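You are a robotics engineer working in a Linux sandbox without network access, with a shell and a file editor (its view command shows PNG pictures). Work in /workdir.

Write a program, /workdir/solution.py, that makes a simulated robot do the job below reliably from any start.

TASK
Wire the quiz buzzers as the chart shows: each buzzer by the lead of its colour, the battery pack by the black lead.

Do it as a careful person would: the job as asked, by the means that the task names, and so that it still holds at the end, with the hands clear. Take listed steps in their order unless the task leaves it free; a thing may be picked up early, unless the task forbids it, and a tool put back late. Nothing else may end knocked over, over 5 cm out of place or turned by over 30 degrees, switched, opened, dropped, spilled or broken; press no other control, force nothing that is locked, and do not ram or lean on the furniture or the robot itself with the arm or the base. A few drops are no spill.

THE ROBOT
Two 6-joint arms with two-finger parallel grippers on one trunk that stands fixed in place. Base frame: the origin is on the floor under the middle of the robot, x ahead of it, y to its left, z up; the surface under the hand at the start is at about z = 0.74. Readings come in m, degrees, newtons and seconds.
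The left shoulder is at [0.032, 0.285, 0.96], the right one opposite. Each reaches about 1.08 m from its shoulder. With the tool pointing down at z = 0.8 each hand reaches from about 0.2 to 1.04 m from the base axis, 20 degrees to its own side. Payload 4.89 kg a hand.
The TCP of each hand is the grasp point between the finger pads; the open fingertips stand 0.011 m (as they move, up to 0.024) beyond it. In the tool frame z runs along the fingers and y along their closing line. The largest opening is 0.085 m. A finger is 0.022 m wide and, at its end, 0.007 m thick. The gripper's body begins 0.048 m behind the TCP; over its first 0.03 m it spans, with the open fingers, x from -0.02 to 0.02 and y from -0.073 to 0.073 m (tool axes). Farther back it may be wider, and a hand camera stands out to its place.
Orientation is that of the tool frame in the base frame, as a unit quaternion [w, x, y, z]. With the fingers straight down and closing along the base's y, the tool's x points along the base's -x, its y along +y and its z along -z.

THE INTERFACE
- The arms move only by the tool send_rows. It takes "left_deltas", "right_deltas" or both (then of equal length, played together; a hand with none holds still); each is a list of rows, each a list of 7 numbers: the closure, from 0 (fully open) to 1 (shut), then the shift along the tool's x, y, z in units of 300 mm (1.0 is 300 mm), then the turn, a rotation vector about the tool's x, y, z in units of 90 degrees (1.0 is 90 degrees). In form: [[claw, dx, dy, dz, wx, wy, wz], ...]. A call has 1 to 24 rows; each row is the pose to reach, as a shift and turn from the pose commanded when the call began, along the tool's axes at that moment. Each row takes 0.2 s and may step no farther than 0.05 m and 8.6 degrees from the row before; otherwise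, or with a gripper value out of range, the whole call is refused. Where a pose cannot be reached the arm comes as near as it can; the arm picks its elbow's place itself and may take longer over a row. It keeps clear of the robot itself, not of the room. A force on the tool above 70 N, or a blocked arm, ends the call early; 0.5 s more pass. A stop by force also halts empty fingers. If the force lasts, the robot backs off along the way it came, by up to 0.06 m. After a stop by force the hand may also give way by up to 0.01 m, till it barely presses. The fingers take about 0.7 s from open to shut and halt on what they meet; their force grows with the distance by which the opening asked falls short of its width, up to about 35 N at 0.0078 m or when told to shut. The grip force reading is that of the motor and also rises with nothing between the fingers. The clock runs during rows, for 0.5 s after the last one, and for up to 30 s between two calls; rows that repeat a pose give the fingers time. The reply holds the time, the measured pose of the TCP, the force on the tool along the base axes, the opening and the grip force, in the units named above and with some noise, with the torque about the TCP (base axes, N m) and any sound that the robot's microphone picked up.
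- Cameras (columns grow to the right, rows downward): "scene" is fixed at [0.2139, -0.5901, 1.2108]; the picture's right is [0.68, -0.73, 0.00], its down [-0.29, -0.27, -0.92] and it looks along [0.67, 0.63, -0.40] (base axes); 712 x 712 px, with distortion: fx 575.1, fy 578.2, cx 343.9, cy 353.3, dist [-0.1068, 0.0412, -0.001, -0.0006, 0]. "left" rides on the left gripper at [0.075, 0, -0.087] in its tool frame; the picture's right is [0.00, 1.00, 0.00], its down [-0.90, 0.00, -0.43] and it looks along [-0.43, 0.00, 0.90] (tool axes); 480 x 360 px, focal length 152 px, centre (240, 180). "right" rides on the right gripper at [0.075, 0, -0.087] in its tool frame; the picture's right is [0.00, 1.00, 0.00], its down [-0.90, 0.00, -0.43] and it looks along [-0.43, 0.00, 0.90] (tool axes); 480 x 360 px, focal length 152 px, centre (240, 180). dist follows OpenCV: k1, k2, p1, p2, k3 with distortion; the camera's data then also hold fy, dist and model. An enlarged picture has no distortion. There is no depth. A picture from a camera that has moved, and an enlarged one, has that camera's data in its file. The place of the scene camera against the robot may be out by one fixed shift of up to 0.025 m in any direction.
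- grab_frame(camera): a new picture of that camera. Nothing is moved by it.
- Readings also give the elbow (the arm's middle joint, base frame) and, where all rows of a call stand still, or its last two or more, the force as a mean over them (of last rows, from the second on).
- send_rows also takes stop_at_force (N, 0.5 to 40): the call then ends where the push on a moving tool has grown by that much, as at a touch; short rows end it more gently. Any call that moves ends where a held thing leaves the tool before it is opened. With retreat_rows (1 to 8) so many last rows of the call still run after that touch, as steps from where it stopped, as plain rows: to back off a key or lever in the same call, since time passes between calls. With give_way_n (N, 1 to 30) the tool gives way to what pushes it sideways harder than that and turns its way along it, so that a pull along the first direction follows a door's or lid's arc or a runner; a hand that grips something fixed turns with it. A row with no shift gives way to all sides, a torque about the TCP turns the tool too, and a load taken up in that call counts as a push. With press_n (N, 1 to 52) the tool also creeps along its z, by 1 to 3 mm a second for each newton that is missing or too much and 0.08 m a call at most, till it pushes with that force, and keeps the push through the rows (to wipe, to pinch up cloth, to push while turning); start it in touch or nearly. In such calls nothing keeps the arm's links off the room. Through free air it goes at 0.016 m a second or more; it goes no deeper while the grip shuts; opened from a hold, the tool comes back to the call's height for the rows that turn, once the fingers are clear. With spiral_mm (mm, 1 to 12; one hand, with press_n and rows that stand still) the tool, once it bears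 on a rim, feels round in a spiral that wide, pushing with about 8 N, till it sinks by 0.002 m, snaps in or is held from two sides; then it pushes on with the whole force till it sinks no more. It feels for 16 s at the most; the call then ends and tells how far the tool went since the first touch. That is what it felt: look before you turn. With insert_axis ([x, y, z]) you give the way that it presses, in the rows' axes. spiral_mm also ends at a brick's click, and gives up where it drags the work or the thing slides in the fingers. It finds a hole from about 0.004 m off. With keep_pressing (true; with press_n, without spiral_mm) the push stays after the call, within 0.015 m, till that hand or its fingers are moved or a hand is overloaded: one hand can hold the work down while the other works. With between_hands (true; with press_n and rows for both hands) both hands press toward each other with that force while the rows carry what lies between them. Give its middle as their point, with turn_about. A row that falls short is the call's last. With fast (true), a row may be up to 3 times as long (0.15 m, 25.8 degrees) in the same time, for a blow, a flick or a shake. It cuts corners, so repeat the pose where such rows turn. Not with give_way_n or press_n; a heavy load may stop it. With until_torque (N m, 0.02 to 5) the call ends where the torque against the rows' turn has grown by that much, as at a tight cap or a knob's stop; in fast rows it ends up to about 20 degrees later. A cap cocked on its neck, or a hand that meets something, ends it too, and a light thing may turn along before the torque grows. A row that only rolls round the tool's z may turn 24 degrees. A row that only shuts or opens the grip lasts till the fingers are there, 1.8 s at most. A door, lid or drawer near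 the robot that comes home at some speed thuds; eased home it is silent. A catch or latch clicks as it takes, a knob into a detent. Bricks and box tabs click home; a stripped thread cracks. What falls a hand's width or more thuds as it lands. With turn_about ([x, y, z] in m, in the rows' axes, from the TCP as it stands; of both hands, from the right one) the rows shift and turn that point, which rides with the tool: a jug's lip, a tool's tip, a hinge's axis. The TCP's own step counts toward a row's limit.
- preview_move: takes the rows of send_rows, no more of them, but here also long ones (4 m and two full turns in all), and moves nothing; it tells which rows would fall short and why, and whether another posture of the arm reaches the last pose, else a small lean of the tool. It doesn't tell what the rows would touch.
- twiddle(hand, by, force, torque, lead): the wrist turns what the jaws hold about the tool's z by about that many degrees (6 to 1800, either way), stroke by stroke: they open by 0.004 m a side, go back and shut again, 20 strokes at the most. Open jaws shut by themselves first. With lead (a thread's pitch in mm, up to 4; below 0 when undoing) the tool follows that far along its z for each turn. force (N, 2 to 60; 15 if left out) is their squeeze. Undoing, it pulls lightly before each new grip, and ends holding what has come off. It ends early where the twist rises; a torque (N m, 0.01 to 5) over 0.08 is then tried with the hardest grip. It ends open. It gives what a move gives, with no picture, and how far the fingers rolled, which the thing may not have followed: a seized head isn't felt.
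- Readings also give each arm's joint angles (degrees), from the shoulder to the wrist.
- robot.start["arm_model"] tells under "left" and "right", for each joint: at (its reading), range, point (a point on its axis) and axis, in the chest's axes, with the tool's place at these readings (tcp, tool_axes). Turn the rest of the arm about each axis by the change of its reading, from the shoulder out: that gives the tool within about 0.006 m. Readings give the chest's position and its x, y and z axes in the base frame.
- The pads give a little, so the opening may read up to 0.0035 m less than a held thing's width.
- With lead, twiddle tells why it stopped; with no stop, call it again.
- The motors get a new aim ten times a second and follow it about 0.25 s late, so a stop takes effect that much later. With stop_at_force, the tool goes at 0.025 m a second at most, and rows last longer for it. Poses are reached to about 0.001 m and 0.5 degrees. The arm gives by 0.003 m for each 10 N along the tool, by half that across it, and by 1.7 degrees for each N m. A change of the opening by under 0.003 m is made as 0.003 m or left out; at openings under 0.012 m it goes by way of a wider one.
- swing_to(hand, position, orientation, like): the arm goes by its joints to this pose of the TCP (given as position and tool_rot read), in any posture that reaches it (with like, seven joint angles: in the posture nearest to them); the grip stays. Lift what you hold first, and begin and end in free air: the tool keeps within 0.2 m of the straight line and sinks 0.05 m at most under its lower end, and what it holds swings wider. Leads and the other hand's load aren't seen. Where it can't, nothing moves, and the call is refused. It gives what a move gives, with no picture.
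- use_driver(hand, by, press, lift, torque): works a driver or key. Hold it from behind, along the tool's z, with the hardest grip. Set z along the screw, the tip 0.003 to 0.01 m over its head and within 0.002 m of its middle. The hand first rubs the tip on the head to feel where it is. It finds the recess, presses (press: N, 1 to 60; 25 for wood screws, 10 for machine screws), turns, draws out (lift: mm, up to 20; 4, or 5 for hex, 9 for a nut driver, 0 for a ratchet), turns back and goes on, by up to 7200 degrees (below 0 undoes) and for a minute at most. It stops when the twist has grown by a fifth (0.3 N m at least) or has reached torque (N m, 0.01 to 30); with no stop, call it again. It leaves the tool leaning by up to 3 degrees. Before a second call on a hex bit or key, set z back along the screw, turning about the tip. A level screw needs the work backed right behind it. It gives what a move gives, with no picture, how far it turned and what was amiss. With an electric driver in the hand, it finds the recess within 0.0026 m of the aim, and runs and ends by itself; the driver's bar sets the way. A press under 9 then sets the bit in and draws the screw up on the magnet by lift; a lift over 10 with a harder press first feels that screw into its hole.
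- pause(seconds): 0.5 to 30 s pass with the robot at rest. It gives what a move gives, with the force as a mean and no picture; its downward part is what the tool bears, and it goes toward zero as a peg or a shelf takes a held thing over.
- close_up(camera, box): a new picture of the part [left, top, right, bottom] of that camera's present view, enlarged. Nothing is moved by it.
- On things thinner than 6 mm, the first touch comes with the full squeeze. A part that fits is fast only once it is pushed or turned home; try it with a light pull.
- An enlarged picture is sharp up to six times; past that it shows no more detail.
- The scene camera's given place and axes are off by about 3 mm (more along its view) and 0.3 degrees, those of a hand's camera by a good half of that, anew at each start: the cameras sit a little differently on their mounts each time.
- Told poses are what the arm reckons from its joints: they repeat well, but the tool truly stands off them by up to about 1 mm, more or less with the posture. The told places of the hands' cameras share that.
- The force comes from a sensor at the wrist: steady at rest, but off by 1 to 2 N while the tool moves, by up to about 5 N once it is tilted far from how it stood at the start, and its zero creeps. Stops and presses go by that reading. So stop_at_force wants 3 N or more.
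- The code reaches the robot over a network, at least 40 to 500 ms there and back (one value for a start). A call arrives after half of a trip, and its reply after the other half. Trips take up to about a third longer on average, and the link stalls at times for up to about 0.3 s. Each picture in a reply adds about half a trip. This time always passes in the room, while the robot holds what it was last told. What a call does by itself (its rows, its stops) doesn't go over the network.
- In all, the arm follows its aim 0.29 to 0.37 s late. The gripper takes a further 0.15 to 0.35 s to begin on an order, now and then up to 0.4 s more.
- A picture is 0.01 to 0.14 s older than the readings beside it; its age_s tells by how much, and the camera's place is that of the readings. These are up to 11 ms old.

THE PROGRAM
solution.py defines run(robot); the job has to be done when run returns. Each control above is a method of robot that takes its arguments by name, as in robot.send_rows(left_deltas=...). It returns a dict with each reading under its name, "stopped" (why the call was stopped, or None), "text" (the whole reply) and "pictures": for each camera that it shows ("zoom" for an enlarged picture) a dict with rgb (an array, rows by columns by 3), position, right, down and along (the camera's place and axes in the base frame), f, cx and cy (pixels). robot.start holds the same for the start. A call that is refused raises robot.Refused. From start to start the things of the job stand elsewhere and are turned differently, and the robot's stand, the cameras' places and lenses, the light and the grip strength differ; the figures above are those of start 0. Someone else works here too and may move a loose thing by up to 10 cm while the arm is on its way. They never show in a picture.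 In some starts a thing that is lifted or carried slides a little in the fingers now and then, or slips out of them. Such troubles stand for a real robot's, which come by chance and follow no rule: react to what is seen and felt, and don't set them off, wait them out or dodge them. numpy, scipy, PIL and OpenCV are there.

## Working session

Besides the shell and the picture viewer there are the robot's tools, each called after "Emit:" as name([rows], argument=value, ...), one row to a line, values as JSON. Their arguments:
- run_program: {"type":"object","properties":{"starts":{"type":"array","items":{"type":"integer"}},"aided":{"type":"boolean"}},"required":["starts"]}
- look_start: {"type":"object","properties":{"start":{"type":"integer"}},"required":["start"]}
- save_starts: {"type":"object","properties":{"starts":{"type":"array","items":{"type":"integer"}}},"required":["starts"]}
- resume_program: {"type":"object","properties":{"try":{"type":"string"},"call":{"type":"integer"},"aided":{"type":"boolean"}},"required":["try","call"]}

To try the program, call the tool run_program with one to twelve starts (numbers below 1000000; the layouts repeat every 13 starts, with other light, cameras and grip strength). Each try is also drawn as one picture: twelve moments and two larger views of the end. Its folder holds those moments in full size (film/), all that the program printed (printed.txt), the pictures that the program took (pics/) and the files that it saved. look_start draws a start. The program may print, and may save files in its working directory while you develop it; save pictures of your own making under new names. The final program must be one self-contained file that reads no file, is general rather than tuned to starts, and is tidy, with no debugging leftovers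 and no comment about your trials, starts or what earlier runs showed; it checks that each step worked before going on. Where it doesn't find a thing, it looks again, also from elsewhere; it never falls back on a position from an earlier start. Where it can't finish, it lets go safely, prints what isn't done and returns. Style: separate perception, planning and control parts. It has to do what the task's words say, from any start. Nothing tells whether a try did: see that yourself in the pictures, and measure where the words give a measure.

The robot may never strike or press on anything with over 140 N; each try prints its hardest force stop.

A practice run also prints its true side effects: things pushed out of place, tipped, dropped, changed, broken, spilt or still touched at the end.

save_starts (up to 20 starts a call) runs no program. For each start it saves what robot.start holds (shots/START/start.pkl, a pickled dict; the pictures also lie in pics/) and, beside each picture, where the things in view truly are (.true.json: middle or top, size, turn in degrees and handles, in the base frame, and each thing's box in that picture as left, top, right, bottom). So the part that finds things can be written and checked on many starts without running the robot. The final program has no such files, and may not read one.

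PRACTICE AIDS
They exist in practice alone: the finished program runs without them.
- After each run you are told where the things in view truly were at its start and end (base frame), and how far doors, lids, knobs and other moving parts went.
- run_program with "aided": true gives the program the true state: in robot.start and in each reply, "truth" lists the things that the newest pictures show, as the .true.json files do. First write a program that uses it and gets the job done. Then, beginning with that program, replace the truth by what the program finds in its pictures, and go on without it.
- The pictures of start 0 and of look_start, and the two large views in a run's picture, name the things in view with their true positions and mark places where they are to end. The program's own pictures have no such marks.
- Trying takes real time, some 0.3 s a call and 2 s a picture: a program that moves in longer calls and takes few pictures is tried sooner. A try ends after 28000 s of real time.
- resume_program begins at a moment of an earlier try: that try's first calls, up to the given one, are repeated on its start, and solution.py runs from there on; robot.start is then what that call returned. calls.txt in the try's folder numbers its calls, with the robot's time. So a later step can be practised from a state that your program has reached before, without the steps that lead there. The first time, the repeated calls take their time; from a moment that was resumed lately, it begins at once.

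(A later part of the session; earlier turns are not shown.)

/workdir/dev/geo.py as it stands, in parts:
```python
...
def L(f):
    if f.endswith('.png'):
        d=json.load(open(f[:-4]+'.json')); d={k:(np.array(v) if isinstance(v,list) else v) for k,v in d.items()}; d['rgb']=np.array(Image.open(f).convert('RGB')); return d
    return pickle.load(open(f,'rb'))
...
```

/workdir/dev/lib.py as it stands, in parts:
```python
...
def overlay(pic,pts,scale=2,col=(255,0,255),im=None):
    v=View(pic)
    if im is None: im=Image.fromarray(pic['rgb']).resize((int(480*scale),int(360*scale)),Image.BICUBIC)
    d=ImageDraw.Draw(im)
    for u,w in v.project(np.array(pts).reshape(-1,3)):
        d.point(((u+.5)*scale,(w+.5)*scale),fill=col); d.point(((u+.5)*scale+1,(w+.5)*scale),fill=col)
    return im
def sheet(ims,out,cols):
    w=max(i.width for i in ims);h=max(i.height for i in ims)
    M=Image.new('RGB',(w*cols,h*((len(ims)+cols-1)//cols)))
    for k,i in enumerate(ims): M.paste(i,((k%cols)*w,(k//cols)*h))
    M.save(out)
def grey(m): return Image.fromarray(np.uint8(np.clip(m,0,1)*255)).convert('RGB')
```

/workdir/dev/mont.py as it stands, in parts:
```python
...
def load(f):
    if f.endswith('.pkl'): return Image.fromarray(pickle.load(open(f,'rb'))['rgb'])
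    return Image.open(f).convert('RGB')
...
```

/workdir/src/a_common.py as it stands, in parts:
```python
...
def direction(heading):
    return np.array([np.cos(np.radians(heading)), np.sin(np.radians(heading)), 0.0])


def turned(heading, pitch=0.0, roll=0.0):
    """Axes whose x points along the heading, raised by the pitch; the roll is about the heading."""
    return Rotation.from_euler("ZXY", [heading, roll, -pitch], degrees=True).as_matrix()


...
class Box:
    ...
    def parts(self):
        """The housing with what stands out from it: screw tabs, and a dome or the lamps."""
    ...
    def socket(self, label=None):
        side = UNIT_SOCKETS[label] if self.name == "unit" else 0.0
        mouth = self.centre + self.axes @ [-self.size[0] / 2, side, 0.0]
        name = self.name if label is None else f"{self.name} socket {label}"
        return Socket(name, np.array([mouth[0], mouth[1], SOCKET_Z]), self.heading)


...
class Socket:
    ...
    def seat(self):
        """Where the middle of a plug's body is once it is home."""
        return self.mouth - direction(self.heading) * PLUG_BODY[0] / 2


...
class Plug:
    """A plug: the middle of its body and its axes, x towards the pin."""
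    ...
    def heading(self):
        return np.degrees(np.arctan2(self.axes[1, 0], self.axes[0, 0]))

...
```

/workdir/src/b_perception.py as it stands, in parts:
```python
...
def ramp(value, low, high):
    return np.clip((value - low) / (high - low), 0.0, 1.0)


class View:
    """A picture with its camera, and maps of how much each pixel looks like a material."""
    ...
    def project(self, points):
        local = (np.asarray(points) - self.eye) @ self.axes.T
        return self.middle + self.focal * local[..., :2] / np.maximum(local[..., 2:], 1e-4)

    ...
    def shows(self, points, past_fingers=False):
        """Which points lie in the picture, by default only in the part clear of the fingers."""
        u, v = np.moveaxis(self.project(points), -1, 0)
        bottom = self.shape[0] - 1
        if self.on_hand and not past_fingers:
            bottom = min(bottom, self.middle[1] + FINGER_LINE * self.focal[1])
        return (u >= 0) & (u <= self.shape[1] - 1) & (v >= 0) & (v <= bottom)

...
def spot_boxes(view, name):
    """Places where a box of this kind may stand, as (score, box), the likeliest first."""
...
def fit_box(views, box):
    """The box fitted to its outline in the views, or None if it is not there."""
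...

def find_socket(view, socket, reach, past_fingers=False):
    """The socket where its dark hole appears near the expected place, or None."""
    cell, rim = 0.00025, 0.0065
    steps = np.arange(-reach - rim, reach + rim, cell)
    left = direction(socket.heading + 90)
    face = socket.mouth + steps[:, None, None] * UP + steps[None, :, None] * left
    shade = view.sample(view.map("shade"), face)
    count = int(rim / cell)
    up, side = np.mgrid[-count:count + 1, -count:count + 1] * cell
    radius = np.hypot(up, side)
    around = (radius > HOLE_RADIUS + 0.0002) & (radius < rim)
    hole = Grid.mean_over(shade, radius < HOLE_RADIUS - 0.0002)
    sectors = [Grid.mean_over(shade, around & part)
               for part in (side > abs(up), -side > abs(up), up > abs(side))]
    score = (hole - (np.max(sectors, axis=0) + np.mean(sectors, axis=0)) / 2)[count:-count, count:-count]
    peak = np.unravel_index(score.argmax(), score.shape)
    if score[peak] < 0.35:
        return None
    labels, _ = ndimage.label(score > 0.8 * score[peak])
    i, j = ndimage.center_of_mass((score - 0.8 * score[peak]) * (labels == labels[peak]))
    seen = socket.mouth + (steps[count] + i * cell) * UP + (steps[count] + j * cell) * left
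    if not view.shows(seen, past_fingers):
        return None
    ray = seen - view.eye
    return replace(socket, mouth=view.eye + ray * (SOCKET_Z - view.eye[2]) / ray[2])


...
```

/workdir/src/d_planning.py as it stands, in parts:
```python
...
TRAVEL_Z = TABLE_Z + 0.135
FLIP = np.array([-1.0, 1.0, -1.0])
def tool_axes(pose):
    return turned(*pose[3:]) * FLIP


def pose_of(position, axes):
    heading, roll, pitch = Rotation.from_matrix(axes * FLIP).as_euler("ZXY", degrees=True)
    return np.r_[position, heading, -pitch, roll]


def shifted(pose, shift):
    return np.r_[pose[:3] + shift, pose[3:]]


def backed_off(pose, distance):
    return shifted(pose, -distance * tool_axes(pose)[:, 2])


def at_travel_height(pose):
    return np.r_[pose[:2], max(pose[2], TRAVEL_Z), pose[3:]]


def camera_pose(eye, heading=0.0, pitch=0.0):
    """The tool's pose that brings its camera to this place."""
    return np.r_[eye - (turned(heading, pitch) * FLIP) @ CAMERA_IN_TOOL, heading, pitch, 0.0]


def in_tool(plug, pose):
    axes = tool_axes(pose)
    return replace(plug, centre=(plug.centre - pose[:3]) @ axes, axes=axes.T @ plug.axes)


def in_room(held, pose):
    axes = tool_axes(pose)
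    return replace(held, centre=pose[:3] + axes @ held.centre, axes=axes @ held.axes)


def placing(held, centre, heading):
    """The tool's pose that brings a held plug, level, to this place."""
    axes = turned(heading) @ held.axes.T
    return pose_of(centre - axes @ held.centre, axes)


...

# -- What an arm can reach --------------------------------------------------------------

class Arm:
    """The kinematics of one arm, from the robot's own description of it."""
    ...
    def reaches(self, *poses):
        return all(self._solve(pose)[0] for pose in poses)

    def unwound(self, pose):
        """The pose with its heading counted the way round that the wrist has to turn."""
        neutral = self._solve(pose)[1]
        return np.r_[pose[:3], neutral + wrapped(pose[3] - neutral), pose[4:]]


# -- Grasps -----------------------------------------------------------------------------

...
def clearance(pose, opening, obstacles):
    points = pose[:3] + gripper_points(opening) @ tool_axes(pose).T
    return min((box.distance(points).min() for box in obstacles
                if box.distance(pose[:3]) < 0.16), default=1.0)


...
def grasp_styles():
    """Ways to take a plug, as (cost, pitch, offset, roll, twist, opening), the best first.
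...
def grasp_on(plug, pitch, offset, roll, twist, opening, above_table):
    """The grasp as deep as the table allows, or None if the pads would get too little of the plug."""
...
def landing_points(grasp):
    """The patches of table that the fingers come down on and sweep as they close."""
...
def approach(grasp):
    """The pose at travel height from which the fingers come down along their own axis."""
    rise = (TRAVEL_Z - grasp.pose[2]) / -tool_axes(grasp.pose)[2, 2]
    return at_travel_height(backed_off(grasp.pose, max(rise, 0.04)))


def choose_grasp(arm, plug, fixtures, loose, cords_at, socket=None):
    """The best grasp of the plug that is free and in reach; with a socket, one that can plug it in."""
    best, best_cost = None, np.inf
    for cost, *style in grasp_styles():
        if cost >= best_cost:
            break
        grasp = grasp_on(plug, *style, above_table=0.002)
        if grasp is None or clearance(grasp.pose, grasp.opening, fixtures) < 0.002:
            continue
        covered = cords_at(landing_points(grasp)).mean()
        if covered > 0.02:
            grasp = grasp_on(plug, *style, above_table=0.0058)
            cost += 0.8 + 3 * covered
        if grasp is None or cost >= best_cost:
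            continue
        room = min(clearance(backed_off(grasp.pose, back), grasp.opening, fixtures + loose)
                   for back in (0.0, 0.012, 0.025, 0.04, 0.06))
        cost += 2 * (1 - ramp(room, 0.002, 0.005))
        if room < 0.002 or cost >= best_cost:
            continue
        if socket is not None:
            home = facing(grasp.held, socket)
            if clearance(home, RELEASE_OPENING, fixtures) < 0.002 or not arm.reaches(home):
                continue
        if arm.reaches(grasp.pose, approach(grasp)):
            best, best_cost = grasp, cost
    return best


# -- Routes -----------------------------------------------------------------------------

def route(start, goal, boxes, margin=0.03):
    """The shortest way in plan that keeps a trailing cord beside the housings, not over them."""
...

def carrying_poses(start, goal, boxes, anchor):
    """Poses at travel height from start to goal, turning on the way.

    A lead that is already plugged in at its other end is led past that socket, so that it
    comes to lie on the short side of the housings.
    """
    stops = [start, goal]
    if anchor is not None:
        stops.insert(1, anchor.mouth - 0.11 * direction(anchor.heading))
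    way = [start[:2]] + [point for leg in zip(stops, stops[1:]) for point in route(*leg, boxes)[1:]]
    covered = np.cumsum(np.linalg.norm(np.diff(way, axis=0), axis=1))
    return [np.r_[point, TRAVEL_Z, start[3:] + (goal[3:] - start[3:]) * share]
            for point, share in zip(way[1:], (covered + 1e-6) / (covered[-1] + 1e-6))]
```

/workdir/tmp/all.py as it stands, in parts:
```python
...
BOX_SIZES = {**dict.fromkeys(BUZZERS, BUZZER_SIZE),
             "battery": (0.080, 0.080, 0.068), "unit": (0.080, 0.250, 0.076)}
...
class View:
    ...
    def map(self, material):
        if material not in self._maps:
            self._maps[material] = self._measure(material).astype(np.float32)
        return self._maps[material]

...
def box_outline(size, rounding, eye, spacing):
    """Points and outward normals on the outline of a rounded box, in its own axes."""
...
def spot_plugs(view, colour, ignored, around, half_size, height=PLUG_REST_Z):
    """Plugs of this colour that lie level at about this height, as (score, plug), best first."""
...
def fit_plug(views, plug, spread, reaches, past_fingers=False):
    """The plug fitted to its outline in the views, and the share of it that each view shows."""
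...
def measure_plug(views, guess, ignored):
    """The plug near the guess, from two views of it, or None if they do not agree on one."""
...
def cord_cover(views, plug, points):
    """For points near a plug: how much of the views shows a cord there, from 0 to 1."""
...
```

```bash
cd /workdir && python3 - <<'E'
p='src/d_planning.py'
s=open(p).read()
a=s.index('def camera_pose'); b=s.index('def in_tool')
s=s[:a]+s[b:]
a=s.index('def placing'); b=s.index('# -- What an arm can reach')
s=s[:a]+'''def placing(held, centre, heading, lean=0.0):
    """The tool's pose that brings a held plug here, its pin level, rolled about it by the lean."""
    axes = turned(heading, roll=lean) @ held.axes.T
    return pose_of(centre - axes @ held.centre, axes)


'''+s[b:]
s=s.replace('''# -- Grasps ---''','''def viewpoint(arm, target, back, height, side=0.0):
    """A pose in reach whose camera sees the target from about this far back, up and aside."""
    for distance in back + np.arange(0.0, 0.4, 0.03):
        pitch = np.degrees(np.arctan2(distance, height)) - 8.0
        eye = target + [-distance, side, height]
        pose = at_travel_height(np.r_[eye - turned(0, pitch) * FLIP @ CAMERA_IN_TOOL, 0, pitch, 0])
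        if arm.reaches(pose):
            return pose
    return None


# -- Grasps ---''')
a=s.index('def choose_grasp'); b=s.index('# -- Routes')
s=s[:a]+'''def home_pose(arm, held, socket, fixtures, margin=0.002):
    """A free pose in reach with the held plug home in the socket, or None."""
    for lean in (0, 12, -12, 24, -24):
        pose = placing(held, socket.seat(), socket.heading, lean)
        if clearance(pose, RELEASE_OPENING, fixtures) > margin and arm.reaches(pose):
            return pose
    return None


def choose_grasp(arm, plug, fixtures, loose, cords_at, socket=None):
    """The best grasp of the plug that is free and in reach; with a socket, one that can plug it in."""
    best, best_cost, in_reach, plugs_in = None, np.inf, {}, {}
    for cost, *style in grasp_styles():
        pitch, offset, roll, twist, opening = style
        if cost >= best_cost:
            break
        if not in_reach.get((pitch, roll, twist), True) or not plugs_in.get((pitch, offset), True):
            continue
        grasp = grasp_on(plug, *style, above_table=0.002)
        if grasp is None or clearance(grasp.pose, opening, fixtures) < 0.002:
            continue
        covered = cords_at(landing_points(grasp)).mean()
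        if covered > 0.02:
            grasp = grasp_on(plug, *style, above_table=0.0058)
            cost += 0.8 + 3 * covered
        if grasp is None or cost >= best_cost:
            continue
        room = min(clearance(backed_off(grasp.pose, back), opening, fixtures + loose)
                   for back in (0.0, 0.012, 0.025, 0.04, 0.06))
        cost += 2 * (1 - ramp(room, 0.002, 0.005))
        if room < 0.002 or cost >= best_cost:
            continue
        in_reach[pitch, roll, twist] = arm.reaches(grasp.pose, approach(grasp))
        plugs_in[pitch, offset] = (socket is None
                                   or home_pose(arm, grasp.held, socket, fixtures) is not None)
        if in_reach[pitch, roll, twist] and plugs_in[pitch, offset]:
            best, best_cost = grasp, cost
    return best


def resting_pose(arm, held, socket, fixtures, loose, attempt):
    """A pose that lays the held plug down in the open, near the socket, or None."""
    places = [socket.mouth + turned(socket.heading) @ [-back, side, 0] for back, side
              in itertools.product((0.09, 0.12, 0.15), (0.0, 0.04, -0.04, 0.08, -0.08))]
    places = [np.r_[place[:2], PLUG_REST_Z + 0.001] for place in places]
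    places = [place for place in places
              if min(box.distance(place) for box in fixtures) > 0.07
              and min((box.distance(place) for box in loose), default=1.0) > 0.04]
    for turn in (0, 45, -45, 90, -90, 135, -135):
        for place in np.roll(places, -attempt, axis=0):
            pose = placing(held, place, socket.heading + turn)
            if clearance(pose, RELEASE_OPENING, fixtures + loose) > 0.006 and arm.reaches(pose):
                return pose
    return None


'''+s[b:]
a=s.index('def carrying_poses')
s=s[:a]+'''def carrying_way(start, goal, boxes, anchor):
    """The points at travel height that a plug passes between start and goal.

    A lead that is already plugged in at its other end is led past that socket, so that it
    comes to lie on the short side of the housings.
    """
    stops = [start, goal]
    if anchor is not None:
        stops.insert(1, anchor.mouth - 0.11 * direction(anchor.heading))
    way = [point for leg in zip(stops, stops[1:]) for point in route(*leg, boxes)[1:]]
    return [np.r_[point, TRAVEL_Z] for point in way[:-1]]


'''
open(p,'w').write(s)
E
cat > src/e_control.py <<'E'
# ======================================================================================
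# Control
# ======================================================================================

FULL_OPENING = 0.0853
GUARD_FORCE = 6.0


class Setback(Exception):
    """A step has not worked. The hand is made free, and the step is tried afresh."""


def require(condition, problem):
    if not condition:
        raise Setback(problem)


class Hand:
    """One arm with its gripper and camera."""

    def __init__(self, robot, side):
        self.robot, self.side = robot, side
        self.reading = start = robot.start
        self.arm = Arm(start["arm_model"][side], start["chest position"], start["chest axes"])
        self.first_view, self.first_pose = View(start["pictures"][side]), self.pose
        self.table_colour = None
        self.closure = 0.0
        self.held = None    # the plug in the fingers, in tool axes

    @property
    def pose(self):
        w, x, y, z = self.reading[f"{self.side}_tool_rot"]
        return pose_of(self.reading[f"{self.side}_position"],
                       Rotation.from_quat([x, y, z, w]).as_matrix())

    @property
    def opening(self):
        return self.reading[f"{self.side}_grip_width"]

    @property
    def holds_plug(self):
        return self.closure == 1.0 and abs(self.opening - PLUG_BODY[1]) < 0.0025

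    def send(self, poses, **options):
        """Plays the poses as rows; a pose of None holds still. Tells whether they all ran."""
        start, axes = self.pose, tool_axes(self.pose)
        rows = []
        for pose in poses:
            step = np.zeros(6)
            if pose is not None:
                turn = Rotation.from_matrix(axes.T @ tool_axes(pose)).as_rotvec(degrees=True)
                step = np.r_[(pose[:3] - start[:3]) @ axes / 0.3, turn / 90]
            rows.append([self.closure, *step.tolist()])
        self.reading = self.robot.send_rows(**{f"{self.side}_deltas": rows}, **options)
        return not self.reading["stopped"]

    def move(self, goal, via=(), guard=None):
        """Goes to the goal through the via points, turning on the way. Tells whether it got there."""
        start, goal = self.arm.unwound(self.pose), self.arm.unwound(goal)
        points = np.vstack([start[:3], *via, goal[:3]])
        covered = np.cumsum(np.linalg.norm(np.diff(points, axis=0), axis=1) + 1e-6)
        path = [start]
        for point, share in zip(points[1:], covered / covered[-1]):
            corner = np.r_[point, start[3:] + (goal[3:] - start[3:]) * share]
            change = corner - path[-1]
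            count = max(np.linalg.norm(change[:3]) / (0.025 if guard else 0.04),
                        np.abs(change[3:]).sum() / 7.0)
            path.extend(np.linspace(path[-1], corner, int(count) + 2)[1:])
        options = {"stop_at_force": guard} if guard else {}
        for first in range(1, len(path), 22):
            part = path[first:first + 22]
            if not self.send(part + part[-1:], **options) or self.off(part[-1]) > 0.006:
                return False
        return self.off(goal) < 0.0008 or self.send([goal, goal], **options)

    def off(self, pose):
        """How far the tool is from the pose; a degree counts as four millimetres."""
        turn = Rotation.from_matrix(tool_axes(self.pose).T @ tool_axes(pose)).magnitude()
        return max(np.linalg.norm(self.pose[:3] - pose[:3]), 0.004 * (np.degrees(turn) - 0.4))

    def aim_fingers(self, opening):
        """Sets the opening that the next rows ask for."""
        self.closure = float(np.clip(1 - opening / FULL_OPENING, 0, 1))

    def grip(self, opening):
        self.aim_fingers(opening)
        self.send([None] * 3)

    def press(self, along, force, **options):
        """Pushes the tool along a direction of the room. Tells whether something snapped home."""
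        axis = (along @ tool_axes(self.pose)).tolist()
        self.send([None] * 6, press_n=force, insert_axis=axis, **options)
        return any(line.startswith("heard") and ("snap" in line or "click" in line)
                   for line in self.reading["text"].splitlines())

    def look(self, target, zoom):
        """An enlarged picture around the target."""
        if self.table_colour is None:
            whole = self.robot.grab_frame(camera=self.side)["pictures"][self.side]
            self.table_colour = View(whole).table_colour
        local = (target - self.pose[:3]) @ tool_axes(self.pose)
        pixel = self.first_view.project(self.first_pose[:3] + tool_axes(self.first_pose) @ local)
        whole = np.array(self.first_view.shape[::-1])
        size = np.round(whole / zoom)
        corner = np.clip(np.round(pixel - size / 2), 0, whole - size)
        reply = self.robot.close_up(camera=self.side, box=[int(v) for v in (*corner, *(corner + size))])
        return View(reply["pictures"]["zoom"], self.table_colour)

    def look_at(self, target, zoom, back, height, side=0.0):
        """Goes to a viewpoint with open fingers and looks at the target."""
        pose = viewpoint(self.arm, target, back, height, side)
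        require(pose is not None, "no viewpoint is in reach")
        self.aim_fingers(FULL_OPENING)
        require(self.move(pose), "the way to a viewpoint is blocked")
        return self.look(target, zoom)

    def rise(self):
        """Backs out along the fingers, then goes up to travel height."""
        if self.pose[2] < TRAVEL_Z - 0.002:
            clear = backed_off(self.pose, min(0.05, TRAVEL_Z - self.pose[2]))
            return self.move(at_travel_height(clear), via=[clear[:3]], guard=2 * GUARD_FORCE)
        return True

    def park(self):
        place = np.array([0.45, 0.56 if self.side == "left" else -0.56, 1.05, 0, 0, 0])
        if self.off(place) > 0.02:
            self.aim_fingers(FULL_OPENING)
            self.move(place)


E
cat > src/f_job.py <<'E'
# -- The job ----------------------------------------------------------------------------

SEARCH_SPOTS = [np.array([x, y, TABLE_Z]) for x in (0.82, 0.62, 0.98) for y in (0.05, 0.33, -0.23)]
ATTEMPTS = 8


class Wiring:
    """Surveys the table, then connects lead after lead and checks the result."""

    def __init__(self, robot):
        self.hands = {side: Hand(robot, side) for side in ("left", "right")}
        self.boxes = {}
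        self.last_seen = {}     # lead colour -> where its loose plugs were
        self.plugged = {}       # socket name -> the plug in it

    @property
    def fixtures(self):
        return ([part for box in self.boxes.values() for part in box.parts()]
                + [plug.box() for plug in self.plugged.values()])

    def lookalikes(self, colour):
        return lookalikes(colour, self.boxes, self.plugged.values())

    def use(self, side):
        """The hand of this side, with the other one out of its way."""
        for hand in self.hands.values():
            if hand.side != side:
                hand.park()
        return self.hands[side]

    def hand_near(self, place):
        return self.use("left" if place[1] > 0.0 else "right")

    def overview(self, spot):
        return self.hand_near(spot).look_at(spot, zoom=1.25, back=0.04, height=0.36)

    # -- Survey

    def survey(self):
        """Finds the housings, and notes where the leads lie."""
        for spot in SEARCH_SPOTS:
            view = self.overview(spot)
            guesses = [guess for name in BOX_SIZES for _, guess in spot_boxes(view, name)[:1]]
            for guess in sorted(guesses, key=lambda box: -box.centre[1]):
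                taken = any(box.distance(guess.centre) < 0.02 for box in self.boxes.values())
                if guess.name not in self.boxes and not taken:
                    self.measure_box(guess)
            for colour in LEADS:
                self.loose_plugs(view, colour, spot)
            if len(self.boxes) == len(BOX_SIZES):
                break
        self.boxes = squared_up(self.boxes)

    def measure_box(self, guess):
        hand = self.hand_near(guess.centre)
        zoom = 2.0 if guess.name == "unit" else 3.5
        views = [hand.look_at(guess.centre, zoom, back, height)
                 for back, height in ((0.03, 0.27), (0.22, 0.20))]
        box = fit_box(views, guess)
        labels = UNIT_SOCKETS if guess.name == "unit" else [None]
        if box is not None and any(find_socket(views[1], box.socket(label), 0.005) for label in labels):
            self.boxes[box.name] = box

    def read_chart(self):
        """The unit's socket for each lead, as far as the chart behind the unit can be read."""
        numbers = {}
        middle = self.boxes["unit"].centre + [0.29, 0.0, 0.16]
        for side, back, zoom in (("left", 0.40, 3.5), ("right", 0.42, 3.5), ("left", 0.55, 4.0)):
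            hand = self.use(side)
            for shift in ([0, 0, 0], [0, -0.14, 0], [0, 0.14, 0], [0, -0.3, 0], [0, 0.3, 0]):
                view = (hand.look(middle + shift, zoom) if any(shift)
                        else hand.look_at(middle, zoom, back, height=0.13))
                numbers.update(read_chart(view))
                if sorted(numbers.values()) == [1, 2, 3, 4]:
                    return {**numbers, "black": "DC"}
        return {**completed(numbers), "black": "DC"}

    # -- Finding and taking a plug

    def loose_plugs(self, view, colour, spot):
        plugs = [plug for _, plug in spot_plugs(view, colour, self.lookalikes(colour), spot, (0.2, 0.42))]
        if plugs:
            self.last_seen[colour] = plugs[0].centre
        return plugs[:3]

    def sightings(self, colour, socket):
        """Yields each loose plug of the colour with close views of it, looking wider and wider."""
        hint = self.last_seen.get(colour, socket.mouth)
        known = []
        for spot in sorted(SEARCH_SPOTS, key=lambda spot: np.linalg.norm((spot - hint) * [1.5, 1, 0])):
            guesses = self.loose_plugs(self.overview(spot), colour, spot)
            for guess in sorted(guesses, key=lambda plug: np.linalg.norm(plug.centre - socket.mouth)):
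                if any(np.linalg.norm(guess.centre - centre) < 0.015 for centre in known):
                    continue
                hand = self.hand_near(guess.centre)
                views = [hand.look_at(guess.centre, 3.0, 0.03, 0.22, side) for side in (-0.04, 0.04)]
                plug = measure_plug(views, guess, self.lookalikes(colour))
                if plug is not None:
                    known.append(plug.centre)
                    yield plug, views

    def neighbours(self, plug, view):
        """Boxes around the other loose plugs that a close view shows."""
        others = [other for colour in LEADS for _, other
                  in spot_plugs(view, colour, self.lookalikes(colour), plug.centre, (0.075, 0.075))]
        return [other.box() for other in others if other.colour != plug.colour
                or np.linalg.norm(other.centre - plug.centre) > 0.014]

    def plan_grasp(self, plug, views, socket):
        """The hand and grasp to take the plug with, or None."""
        loose = self.neighbours(plug, views[-1])
        for side in ("left", "right")[::1 if plug.centre[1] > 0.0 else -1]:
            grasp = choose_grasp(self.hands[side].arm, plug, self.fixtures, loose,
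                                 lambda points: cord_cover(views, plug, points), socket)
            if grasp is not None:
                return side, plug, grasp
        return None

    def fetch(self, colour, socket):
        """Takes a loose plug of the colour, if possible so that it can go straight into the socket."""
        expected = 2 - sum(plug.colour == colour for plug in self.plugged.values())
        seen = []
        for plug, views in itertools.islice(self.sightings(colour, socket), expected):
            plan = self.plan_grasp(plug, views, socket)
            if plan is not None:
                return self.take(*plan)
            seen.append((plug, views))
        for plug, views in seen:
            plan = self.plan_grasp(plug, views, None)
            if plan is not None:
                return self.take(*plan)
        raise Setback("its plug cannot be grasped" if seen else "its plug is not to be seen")

    def take(self, side, plug, grasp):
        hand = self.use(side)
        hand.aim_fingers(grasp.opening)
        require(hand.move(approach(grasp)), "the way to the plug is blocked")
        require(hand.move(backed_off(grasp.pose, 0.035), guard=GUARD_FORCE), "the hand met something")
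        view = hand.look(plug.centre, 4.0)
        seen, support = fit_plug([view], plug, [0.004, 0.004, 0, 0, 0, 4],
                                 [0.005, 0.003, 0.002, 0.001], past_fingers=True)
        require(support[0] > 0.35 and np.linalg.norm(seen.centre - plug.centre) < 0.006,
                "the plug has been moved")
        pose = shifted(grasp.pose, seen.centre - plug.centre)
        hand.move(pose, via=[backed_off(pose, 0.028)[:3]], guard=GUARD_FORCE)
        require(hand.off(pose) < 0.003, "the fingers came down on something")
        hand.grip(0.0)
        require(hand.holds_plug, "the fingers did not close on the plug alone")
        hand.held = self.see_held(hand, grasp.held, [0.004, 0.002, 0.0005, 0, 1, 0])
        require(hand.rise() and hand.holds_plug, "the plug did not come up")
        return hand

    def see_held(self, hand, held, spread, view=None):
        """How the plug sits in the fingers."""
        plug = in_room(held, hand.pose)
        view = view or hand.look(plug.at(0.01), 4.0)
        plug, support = fit_plug([view], plug, spread, [0.005, 0.003, 0.002, 0.001, 0.001],
                                 past_fingers=True)
        return in_tool(plug, hand.pose)

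    # -- Plugging in

    def carry(self, hand, goal, anchor):
        """Brings the held plug to travel height above the goal."""
        via = carrying_way(hand.pose, goal, list(self.boxes.values()), anchor)
        arrived = hand.move(at_travel_height(goal), via, guard=GUARD_FORCE)
        require(hand.holds_plug, "the plug slipped out of the fingers")
        require(arrived, "the lead is caught")

    def plug_in(self, hand, socket, home):
        inward = direction(socket.heading)
        standoff = PIN_LENGTH[hand.held.colour] + 0.012
        require(hand.move(shifted(home, -standoff * inward), guard=GUARD_FORCE),
                "the way down to the socket is blocked")
        view = hand.look(socket.mouth - 0.6 * standoff * inward, 3.5)
        hand.held = self.see_held(hand, hand.held, [0.004, 0.001, 0.002, 0, 4, 0], view)
        seen = find_socket(view, socket, 0.006, past_fingers=True) or socket
        home = home_pose(hand.arm, hand.held, seen, self.fixtures, margin=0.0)
        require(home is not None, "the plug has slid in the fingers")
        require(hand.move(shifted(home, (0.008 - standoff) * inward), guard=GUARD_FORCE),
                "the way to the socket is blocked")
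        snapped = hand.press(inward, 24.0, spiral_mm=4.0)
        short = (home[:3] - hand.pose[:3]) @ inward
        if not snapped and short < 0.8 * PIN_LENGTH[hand.held.colour]:
            snapped = hand.press(inward, 32.0)
        if not snapped:
            hand.move(shifted(hand.pose, -standoff * inward), guard=30.0)
            raise Setback("the plug did not snap in")
        self.plugged[socket.name] = Plug(hand.held.colour, socket.seat(), turned(socket.heading))
        self.let_go(hand)

    def let_go(self, hand):
        hand.grip(RELEASE_OPENING)
        hand.held = None
        hand.rise()

    def lay_down(self, hand, socket, anchor, attempt):
        """Puts the held plug on the table, in the open if it can be brought there."""
        pose = resting_pose(hand.arm, hand.held, socket, self.fixtures, [], attempt)
        if pose is not None and hand.rise():
            try:
                self.carry(hand, pose, anchor)
                hand.move(pose, guard=GUARD_FORCE)
            except Setback:
                pass
        self.last_seen[hand.held.colour] = hand.pose[:3]
        self.let_go(hand)

    def connect(self, colour, socket, anchor):
        """Puts a loose plug of the lead into the socket; anchor is where its other plug sits."""
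        problem = None
        for attempt in range(ATTEMPTS):
            try:
                hand = self.fetch(colour, socket)
                home = home_pose(hand.arm, hand.held, socket, self.fixtures, margin=0.0)
                require(home is not None, "the plug cannot be put in from this grasp")
                standoff = PIN_LENGTH[colour] + 0.012
                self.carry(hand, shifted(home, -standoff * direction(socket.heading)), anchor)
                self.plug_in(hand, socket, home)
                return
            except Setback as setback:
                problem = setback
                for hand in self.hands.values():
                    if hand.held is not None and hand.holds_plug:
                        self.lay_down(hand, socket, anchor, attempt)
                    elif hand.pose[2] < TRAVEL_Z - 0.002:
                        self.let_go(hand)
                    hand.held = None
        raise Setback(problem)

    def do(self):
        self.survey()
        chart = self.read_chart()
        unit = self.boxes["unit"]
        order = sorted(chart, key=lambda colour: abs(
            self.boxes.get(colour, self.boxes["battery"]).centre[1] - unit.centre[1]))
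        for colour in order:
            near, far = unit.socket(chart[colour]), self.boxes.get(colour, self.boxes["battery"]).socket()
            try:
                self.connect(colour, near, None)
                self.connect(colour, far, near)
            except Setback as problem:
                print(f"Not done: the {colour} lead, because {problem}.")
        for hand in self.hands.values():
            hand.park()


def run(robot):
    Wiring(robot).do()
E
python3 - <<'E'
p='/workdir/src/b_perception.py'
s=open(p).read()
s=s.replace('''def find_socket(''','''def squared_up(boxes):
    """The boxes, with those that stand parallel within the fit's noise given one heading."""
    usual = np.median([box.heading for box in boxes.values()] or [0.0])
    return {name: replace(box, heading=usual) if abs(box.heading - usual) < 2.5 else box
            for name, box in boxes.items()}


def find_socket(''')
s=s.rstrip()+'''


def completed(numbers):
    """The numbers that are beyond doubt; three different ones settle the fourth."""
    numbers = {colour: number for colour, number in numbers.items()
               if list(numbers.values()).count(number) == 1}
    if len(numbers) == 3:
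        numbers[(set(BUZZERS) - set(numbers)).pop()] = ({1, 2, 3, 4} - set(numbers.values())).pop()
    return numbers


'''
open(p,'w').write(s)
E
cat > dev/shim.py <<'E'


# ---------------- dev shim (not in the final file) ----------------
import time as _time, pickle as _pickle, traceback as _tb, re as _re
np.set_printoptions(precision=4,suppress=True,linewidth=250)
_log=open('log.txt','w'); _state={'n':0,'t':0,'truth':None}
def LOG(*a):
    print(f"[{_state['n']} t{_state['t']:.0f}]",*a,file=_log,flush=True)
def _short(x):
    if isinstance(x,Plug): return f'{x.colour}{np.round(x.centre*1000,1)}h{x.heading:.1f}p{x.pitch:.1f}'
    if isinstance(x,Box): return f'{x.name}{np.round(x.centre*1000,1)}h{x.heading:.1f}'
    if isinstance(x,Socket): return f'{x.name}{np.round(x.mouth*1000,1)}'
    if isinstance(x,Grasp): return f'G{np.round(x.pose[:3]*1000,1)}{np.round(x.pose[3:])}w{x.opening*1000:.0f}'
    if isinstance(x,(list,tuple)): return '('+', '.join(_short(y) for y in x)+')'
    if isinstance(x,(float,np.floating)): return f'{x:.2f}'
    if isinstance(x,np.ndarray): return str(np.round(x,4))
    if isinstance(x,(View,Hand,Wiring,Arm)): return '.'
    return str(x)[:160]
class _Robot:
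    def __init__(s,r):
        s._r=r; s.Refused=r.Refused; s.start=dict(r.start)
        if 'arm_model' not in s.start: s.start['arm_model']=_pickle.load(open('/workdir/shots/0/start.pkl','rb'))['arm_model']
    def __getattr__(s,name):
        def call(**k):
            _state['n']+=1
            r=getattr(s._r,name)(**k)
            _state['t']=r.get('time',_state['t'])
            if r.get('truth'): _state['truth']=r['truth']
            if name=='send_rows':
                h='left' if 'left_deltas' in k else 'right'
                o={a:b for a,b in k.items() if 'deltas' not in a and a!='insert_axis'}
                extra=[l for l in r['text'].splitlines() if not _re.match(r'(left|right|chest|time)[_ :]',l)]
                LOG('  rows',h[0],len(k[h+'_deltas']),o or '',r[h+'_position'],'F',r[h+'_force'],'w',r[h+'_grip_width'],' | '.join(extra)[:420])
            elif name=='close_up':
                p=r['pictures']['zoom']; _pickle.dump(dict(p,truth=r.get('truth')),open(f"z{_state['n']:03d}.pkl",'wb')); LOG('  pic',f"z{_state['n']:03d}")
            elif name=='grab_frame':
                _pickle.dump(dict(r['pictures'][k['camera']]),open(f"g{_state['n']:03d}_{k['camera']}.pkl",'wb'))
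            return r
        return call
def _trace(owner,name,args=None):
    f=owner[name] if isinstance(owner,dict) else getattr(owner,name)
    def g(*a,**k):
        t=_time.process_time()
        if args: LOG(name.upper(),_short([a[i] for i in args]))
        r=f(*a,**k); dt=_time.process_time()-t
        if not args: LOG(name,'->',_short(r),f'cpu{dt:.1f}' if dt>1 else '')
        return r
    if isinstance(owner,dict): owner[name]=g
    else: setattr(owner,name,g)
for _n in ('fit_box','find_socket','read_chart','measure_plug','fit_plug','choose_grasp','resting_pose'): _trace(globals(),_n)
for _n in ('loose_plugs','see_held'): _trace(Wiring,_n)
_trace(Wiring,'connect',(1,2)); _trace(Wiring,'lay_down',(2,))
_init=Setback.__init__
def _si(s,*a): LOG('SETBACK',*a); _init(s,*a)
Setback.__init__=_si
_run=run
def run(robot):
    try: (globals().get('dev_run') or _run)(_Robot(robot))
    except Exception: LOG('CRASH',_tb.format_exc()); raise
    LOG('END')
E
cat > dev/build.sh <<'E'
#!/bin/sh
# dev/build.sh [final | extra.py]
cd /workdir
if [ "$1" = final ]; then cat src/*.py > solution.py; else cat src/*.py dev/shim.py $1 > solution.py; fi
python3 -c "import ast;ast.parse(open('solution.py').read())" && wc -l solution.py
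E
chmod +x dev/build.sh; dev/build.sh; python3 tmp/t2.py | cut -c1-200; grep -n "heard" runs/005_start0/printed.txt | cut -c1-300
```

```text
1337 solution.py
1 black:p10,r7,t0,w34 green:p10,r0,t-9,w34 green:p10,r0,t-9,w34 red:p10,r0,t9,w34 red:p-5,r0,t0,w34 yellow:p-5,r-0,t-9,w34 yellow:p10,r0,t9,w34 2.0
2 black:p10,r0,t-9,w34 green:p3,r0,t0,w34 green:p10,r0,t-9,w34 red:p3,r14,t0,w34 yellow:p-5,r0,t0,w34 yellow:p3,r0,t0,w34 1.2
3 green:p10,r0,t9,w34 red:p10,r0,t9,w34 red:p3,r0,t0,w34 yellow:p3,r-14,t0,w34 yellow:p3,r0,t0,w34 1.3
4 black:p10,r0,t-9,w34 green:p3,r0,t0,w34 green:p3,r0,t0,w34 red:p10,r-7,t9,w34 red:p3,r0,t9,w34 yellow:p3,r-14,t0,w34 yellow:p3,r0,t0,w34 2.4
5 black:p10,r7,t0,w34 blue:NONE[ 0.73 -0.29]h176 blue:p10,r0,t9,w34 green:p10,r7,t0,w34 red:p3,r0,t0,w34 yellow:p10,r-7,t0,w34 2.1
6 black:p10,r7,t0,w34 black:p10,r0,t9,w34 green:p3,r0,t9,w34 green:p3,r-7,t0,w34 red:p10,r7,t0,w23 yellow:NONE[ 0.83 -0.06]h-143 yellow:NONE[ 0.88 -0.12]h-143 4.1
7 black:p10,r-7,t0,w34 blue:p10,r-7,t0,w34 green:p10,r0,t-9,w34 green:p10,r0,t-9,w34 red:p3,r14,t0,w34 yellow:p10,r-7,t0,w28 1.2
8 black:p10,r0,t9,w34 green:p3,r0,t9,w34 green:p3,r0,t0,w34 red:p-5,r0,t-9,w34 red:p-5,r14,t-9,w34 yellow:NONE[ 0.84 -0.02]h151 4.4
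9 black:p10,r0,t-9,w34 green:p10,r0,t-9,w34 green:p10,r0,t-9,w34 red:p-5,r0,t0,w34 yellow:p10,r-7,t0,w34 0.9
10 black:p-5,r0,t0,w34 blue:p10,r0,t0,w28 red:p-5,r0,t0,w34 yellow:p10,r-14,t0,w23 yellow:p10,r-7,t0,w34 1.0
11 black:p3,r0,t0,w34 blue:p10,r0,t-9,w34 blue:p10,r0,t9,w34 red:p-5,r0,t0,w34 yellow:p-5,r7,t0,w34 yellow:p10,r0,t-9,w34 1.4
12 black:p-5,r0,t0,w34 blue:p10,r-7,t0,w34 red:p10,r0,t-9,w34 red:NONE[0.85 0.21]h176 yellow:NONE[ 0.84 -0.1 ]h-174 yellow:p10,r0,t-9,w34 3.3
Grasp(pose=array([  0.8534,  -0.1747,   0.768 , 177.    ,  10.    ,   0.    ]), opening=0.034, held=Plug(colour='yellow', centre=array([-0.0039,  0.    ,  0.021 ]), axes=array([[-0.9848, -0.    , -0.1
       [-0.    ,  1.    ,  0.    ],
       [ 0.1736,  0.    , -0.9848]])))
29:heard: snap
```

Emit:
run_program(starts=[3], aided=true)

```text
start 3: the program crashed; ended at 125 s after 71 calls; force stops 0; side effects: none; picture: runs/007_start3/film.png
truly, at the start (base frame, m): black lead middle [0.954, 0.39, 0.743]; black plug middle [0.84, 0.493, 0.748], turned 76.0 degrees; black plug middle [0.805, 0.353, 0.748], turned 76.0 degrees; red lead middle [0.94, 0.238, 0.743]; red plug middle [0.801, 0.261, 0.748], turned 91.0 degrees; red plug middle [0.803, 0.173, 0.748], turned 91.0 degrees; yellow lead middle [1.031, -0.158, 0.743]; yellow plug middle [0.908, -0.117, 0.748], turned 78.0 degrees; yellow plug middle [0.893, -0.19, 0.748], turned 78.0 degrees; green lead middle [0.972, -0.259, 0.743]; green plug middle [0.829, -0.239, 0.748], turned 97.0 degrees; green plug middle [0.838, -0.313, 0.748], turned 97.0 degrees; blue lead middle [0.877, -0.389, 0.743]; blue plug middle [0.732, -0.381, 0.748], turned 102.0 degrees; blue plug middle [0.747, -0.454, 0.748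], turned 102.0 degrees
truly, at the end (base frame, m): black lead middle [0.954, 0.39, 0.743]; black plug middle [0.84, 0.493, 0.748], turned 76.0 degrees; black plug middle [0.805, 0.353, 0.748], turned 76.0 degrees; red lead middle [0.94, 0.238, 0.743]; red plug middle [0.801, 0.261, 0.748], turned 91.0 degrees; red plug middle [0.803, 0.173, 0.748], turned 91.0 degrees; yellow lead middle [1.031, -0.158, 0.743]; yellow plug middle [0.908, -0.117, 0.748], turned 78.0 degrees; yellow plug middle [0.893, -0.19, 0.748], turned 78.0 degrees; green lead middle [0.972, -0.259, 0.743]; green plug middle [0.829, -0.239, 0.748], turned 97.0 degrees; green plug middle [0.838, -0.313, 0.748], turned 97.0 degrees; blue lead middle [0.877, -0.389, 0.743]; blue plug middle [0.732, -0.381, 0.748], turned 102.0 degrees; blue plug middle [0.747, -0.454, 0.748], turned 102.0 degrees
Traceback (most recent call last):
  File "solution.py", line 1335, in run
    try: (globals().get('dev_run') or _run)(_Robot(robot))
         ~~~~~~~~~~~~~~~~~~~~~~~~~~~~~~~~~~^^^^^^^^^^^^^^^
  File "solution.py", line 1277, in run
    Wiring(robot).do()
    ~~~~~~~~~~~~~~~~^^
  File "solution.py", line 1260, in do
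    self.survey()
    ~~~~~~~~~~~^^
  File "solution.py", line 1075, in survey
    self.measure_box(guess)
    ~~~~~~~~~~~~~~~~^^^^^^^
  File "solution.py", line 1085, in measure_box
    views = [hand.look_at(guess.centre, zoom, back, height)
             ~~~~~~~~~~~~^^^^^^^^^^^^^^^^^^^^^^^^^^^^^^^^^^
  File "solution.py", line 1012, in look_at
    require(self.move(pose), "the way to a viewpoint is blocked")
    ~~~~~~~^^^^^^^^^^^^^^^^^^^^^^^^^^^^^^^^^^^^^^^^^^^^^^^^^^^^^^
  File "solution.py", line 913, in require
    raise Setback(problem)
<run_path>.Setback: the way to a viewpoint is blocked
```

```bash
cd /workdir
grep -v "pic z" runs/007_start3/log.txt | cut -c1-260 | grep -v "^\s" | head -90
```

```text
[1 t3]   rows r 10  [0.4495, -0.5601, 1.0495] F [0.1, 0.1, 0.0] w 0.0853 
[2 t6]   rows l 10  [0.8292, 0.0497, 1.0173] F [-0.4, 0.6, 0.0] w 0.0853 
[5 t10]   rows l 9  [0.7739, 0.3343, 0.9549] F [0.0, 0.4, 0.1] w 0.0853 
[6 t11]   rows l 2  [0.7745, 0.3335, 0.9538] F [-0.2, 0.5, 0.5] w 0.0853 
[8 t13]   rows l 7  [0.625, 0.3339, 0.9539] F [1.5, 1.5, -1.9] w 0.0853 
[9 t13] fit_box -> red[727.3 331.7 773. ]h-0.3 
[9 t13] find_socket -> red[692.  331.9 780. ] 
[10 t16]   rows l 7  [0.7741, 0.2295, 0.9534] F [0.1, 0.5, 0.1] w 0.0853 
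[12 t18]   rows l 7  [0.6249, 0.2302, 0.9544] F [1.7, 0.9, -1.8] w 0.0853 
[13 t18] fit_box -> yellow[727.4 231.8 773. ]h-0.2 
[13 t18] find_socket -> yellow[692.6 232.  780. ] 
[14 t21]   rows l 9  [0.888, 0.05, 0.9744] F [-0.4, 1.0, -0.6] w 0.0853 
[15 t22]   rows l 2  [0.888, 0.0501, 0.9769] F [0.0, 0.6, -1.2] w 0.0853 
[17 t25]   rows l 6  [0.781, 0.0497, 0.9584] F [1.8, 1.2, -1.8] w 0.0853 
[18 t25] fit_box -> None 
[19 t29]   rows l 17  [0.4509, 0.5605, 1.0504] F [-0.1, 0.4, 0.2] w 0.0853 
[20 t31]   rows l 2  [0.4502, 0.5597, 1.0504] F [-0.1, 0.3, 0.1] w 0.0853 
[21 t34]   rows r 15  [0.7701, -0.1256, 0.9533] F [-0.3, -0.4, -0.4] w 0.0853 
[22 t36]   rows r 2  [0.7711, -0.1268, 0.9545] F [0.4, 0.4, -0.5] w 0.0853 
[25 t38]   rows r 8  [0.6209, -0.1263, 0.9527] F [0.2, -0.7, -4.3] w 0.0853 
[26 t40]   rows r 2  [0.6214, -0.1255, 0.9541] F [1.0, -0.7, -4.3] w 0.0853 
[27 t40] fit_box -> green[ 727.8 -132.3  773. ]h-0.1 
[27 t40] find_socket -> green[ 689.8 -132.2  780. ] 
[28 t42]   rows r 7  [0.7703, -0.2258, 0.9539] F [-0.6, -0.4, -0.3] w 0.0853 
[30 t45]   rows r 7  [0.6213, -0.2268, 0.9538] F [0.1, -0.8, -4.1] w 0.0853 
[31 t45] fit_box -> blue[ 727.8 -232.5  773. ]h-0.1 
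[31 t45] find_socket -> blue[ 689.8 -232.5  780. ] 
[31 t45] loose_plugs -> (red[813.5 263.  748. ]h-180.0p-0.0, red[815.  174.5 748. ]h-180.0p-0.0) 
[31 t45] loose_plugs -> (yellow[ 905. -190.  748.]h165.0p0.0, yellow[ 920. -118.  748.]h165.0p0.0) 
[31 t45] loose_plugs -> (green[ 848. -307.  748.]h-180.0p-0.0, green[ 839. -235.  748.]h-180.0p-0.0) 
[31 t45] loose_plugs -> () 
[31 t45] loose_plugs -> (black[809.  354.5 748. ]h165.0p0.0, black[959.   18.5 748. ]h-90.0p-0.0, black[959.  74. 748.]h-90.0p-0.0) 
[32 t49]   rows r 11  [0.4501, -0.5601, 1.0488] F [0.4, 0.0, -0.2] w 0.0853 
[33 t50]   rows r 2  [0.4502, -0.5601, 1.0495] F [0.3, -0.4, -0.2] w 0.0853 
[34 t54]   rows l 13  [0.8512, 0.3282, 1.0098] F [-0.5, 0.4, 0.2] w 0.0853 
[35 t55]   rows l 2  [0.8528, 0.3309, 1.0106] F [-0.3, -0.5, -0.4] w 0.0853 
[37 t58]   rows l 5  [0.7721, 0.4345, 0.9556] F [0.2, 0.2, -0.4] w 0.0853 
[38 t59]   rows l 2  [0.7732, 0.4344, 0.9547] F [0.1, 0.4, -0.1] w 0.0853 
[40 t62]   rows l 7  [0.6231, 0.4345, 0.9544] F [1.7, 1.3, -1.9] w 0.0853 
[41 t62] fit_box -> battery[731.3 436.6 774. ]h0.2 
[41 t62] find_socket -> battery[691.8 436.6 780. ] 
[41 t62] loose_plugs -> (red[812.  262.5 748. ]h-180.0p-0.0, red[813.5 175.5 748. ]h-180.0p-0.0) 
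[41 t62] loose_plugs -> () 
[41 t62] loose_plugs -> () 
[41 t62] loose_plugs -> () 
[41 t62] loose_plugs -> (black[806.  355.5 748. ]h165.0p0.0, black[842.  493.5 748. ]h165.0p0.0, black[884.  169.5 748. ]h-180.0p-0.0) 
[42 t66]   rows l 7  [0.4495, 0.5602, 1.0482] F [0.4, 0.0, 0.2] w 0.0853 
[43 t67]   rows l 2  [0.4508, 0.5611, 1.0502] F [0.0, 0.4, -0.1] w 0.0853 
[44 t70]   rows r 15  [0.8519, -0.2294, 1.0094] F [0.0, -0.4, -0.1] w 0.0853 
[45 t72]   rows r 2  [0.852, -0.2294, 1.0114] F [0.3, -0.6, -0.5] w 0.0853 
[46 t72] loose_plugs -> (red[813.5 170.5 748. ]h-180.0p-0.0) 
[46 t72] loose_plugs -> (yellow[ 905.  -195.5  748. ]h165.0p0.0, yellow[ 920.  -120.5  748. ]h165.0p0.0) 
[46 t72] loose_plugs -> (green[ 840.5 -240.5  748. ]h-180.0p-0.0, green[ 849.5 -314.   748. ]h-180.0p-0.0) 
[46 t72] loose_plugs -> (blue[ 758.  -453.5  748. ]h-165.0p-0.0, blue[ 743.  -381.5  748. ]h-165.0p-0.0) 
[46 t72] loose_plugs -> (black[882.5 -63.5 748. ]h-120.0p-0.0, black[944.  31. 748.]h60.0p0.0, black[948.5 -54.5 748. ]h-90.0p-0.0) 
[47 t78]   rows r 15  [0.4492, -0.5598, 1.0483] F [0.7, 0.0, -0.3] w 0.0853 
[48 t80]   rows r 2  [0.4506, -0.5601, 1.0502] F [0.4, -0.4, -0.2] w 0.0853 
[49 t84]   rows l 15  [0.6525, 0.0497, 1.0119] F [-0.1, 0.6, 0.5] w 0.0853 
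[50 t85]   rows l 2  [0.6526, 0.0495, 1.0103] F [-0.1, 0.5, 0.3] w 0.0853 
[52 t90]   rows l 15  [0.4495, 0.5605, 1.0534] F [0.0, 0.2, 0.0] w 0.0853 
[53 t91]   rows l 2  [0.4504, 0.5597, 1.0502] F [0.0, -0.2, 0.4] w 0.0853 
[54 t94]   rows r 15  [0.558, -0.0261, 0.9612] F [0.2, -0.8, 0.1] w 0.0853 
[55 t96]   rows r 2  [0.5607, -0.0272, 0.9591] F [-0.1, -0.4, -0.9] w 0.0853 
[57 t98]   rows r 7  [0.4114, -0.0271, 0.9579] F [0.6, -0.3, -4.1] w 0.0853 
[58 t99]   rows r 2  [0.4114, -0.0271, 0.9592] F [0.6, -0.8, -3.7] w 0.0853 
[59 t99] fit_box -> None 
[59 t99] loose_plugs -> () 
[59 t99] loose_plugs -> () 
[59 t99] loose_plugs -> () 
[59 t99] loose_plugs -> () 
[59 t99] loose_plugs -> (black[ 426.  -182.5  748. ]h-90.0p-0.0, black[ 549.  -182.5  748. ]h-90.0p-0.0) 
[60 t105]   rows r 15  [0.4491, -0.5594, 1.0515] F [0.6, 0.9, -0.3] w 0.0853 
[61 t106]   rows r 2  [0.4499, -0.5604, 1.0504] F [-0.6, -0.2, -0.7] w 0.0853 
[62 t109]   rows l 9  [0.6539, 0.3305, 1.0107] F [-0.2, 1.0, 0.5] w 0.0853 
[63 t110]   rows l 2  [0.6518, 0.3303, 1.0105] F [-0.2, 0.6, 0.3] w 0.0853 
[64 t110] loose_plugs -> () 
[64 t110] loose_plugs -> () 
[64 t110] loose_plugs -> () 
[64 t110] loose_plugs -> () 
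[64 t110] loose_plugs -> () 
[65 t115]   rows l 9  [0.45, 0.56, 1.0506] F [0.4, -0.1, 0.2] w 0.0853 
[66 t118]   rows r 11  [0.6523, -0.2292, 1.0126] F [-0.1, -1.1, -0.1] w 0.0853 
[67 t120]   rows r 2  [0.653, -0.2301, 1.0108] F [0.3, -0.3, -0.2] w 0.0853 
[69 t122]   rows r 4  [0.5573, -0.2387, 0.9589] F [0.3, -0.7, -0.5] w 0.0853 
[71 t125]   rows r 13  [0.2459, -0.2377, 0.988] F [0.1, -1.3, -4.1] w 0.0853 
[71 t125] SETBACK the way to a viewpoint is blocked
[71 t125] CRASH Traceback (most recent call last):
<run_path>.Setback: the way to a viewpoint is blocked
```

```bash
cd /workdir && cat > tmp/t2.py <<'E'
import sys; sys.path.insert(0,'/workdir/dev')
from lib import *
D='runs/007_start3/'
tc=View(L(D+'g003_left.pkl')).table_colour
V=lambda n: View(L(D+n+'.pkl'),tc)
v=V('z004')
for n in BOX_SIZES: print(n,[(round(s,2),b.centre,b.heading) for s,b in spot_boxes(v,n)])
b=spot_boxes(v,'unit')[0][1]
ims=[]
for n in ('z004','z016','z018'):
    w=V(n); P,N=box_outline(b.size,0.003,(w.eye-b.centre)@b.axes,0.003)
    ims.append(overlay(L(D+n+'.pkl'),b.centre+P@b.axes.T,1))
for n in ('z004','z016','z018'): ims.append(grey(V(n).map('slate')))
sheet(ims,'tmp/a.png',3)
E
python3 tmp/t2.py
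```

```text
red [(np.float32(0.47), array([0.7319, 0.3338, 0.773 ]), np.float64(0.0))]
yellow [(np.float32(0.95), array([0.7319, 0.2298, 0.773 ]), np.float64(0.0))]
green [(np.float32(0.95), array([ 0.7279, -0.1262,  0.773 ]), np.float64(0.0))]
blue [(np.float32(0.55), array([ 0.7279, -0.2262,  0.773 ]), np.float64(0.0))]
battery []
unit [(np.float32(0.45), array([0.8879, 0.0498, 0.778 ]), np.float64(0.0))]
```

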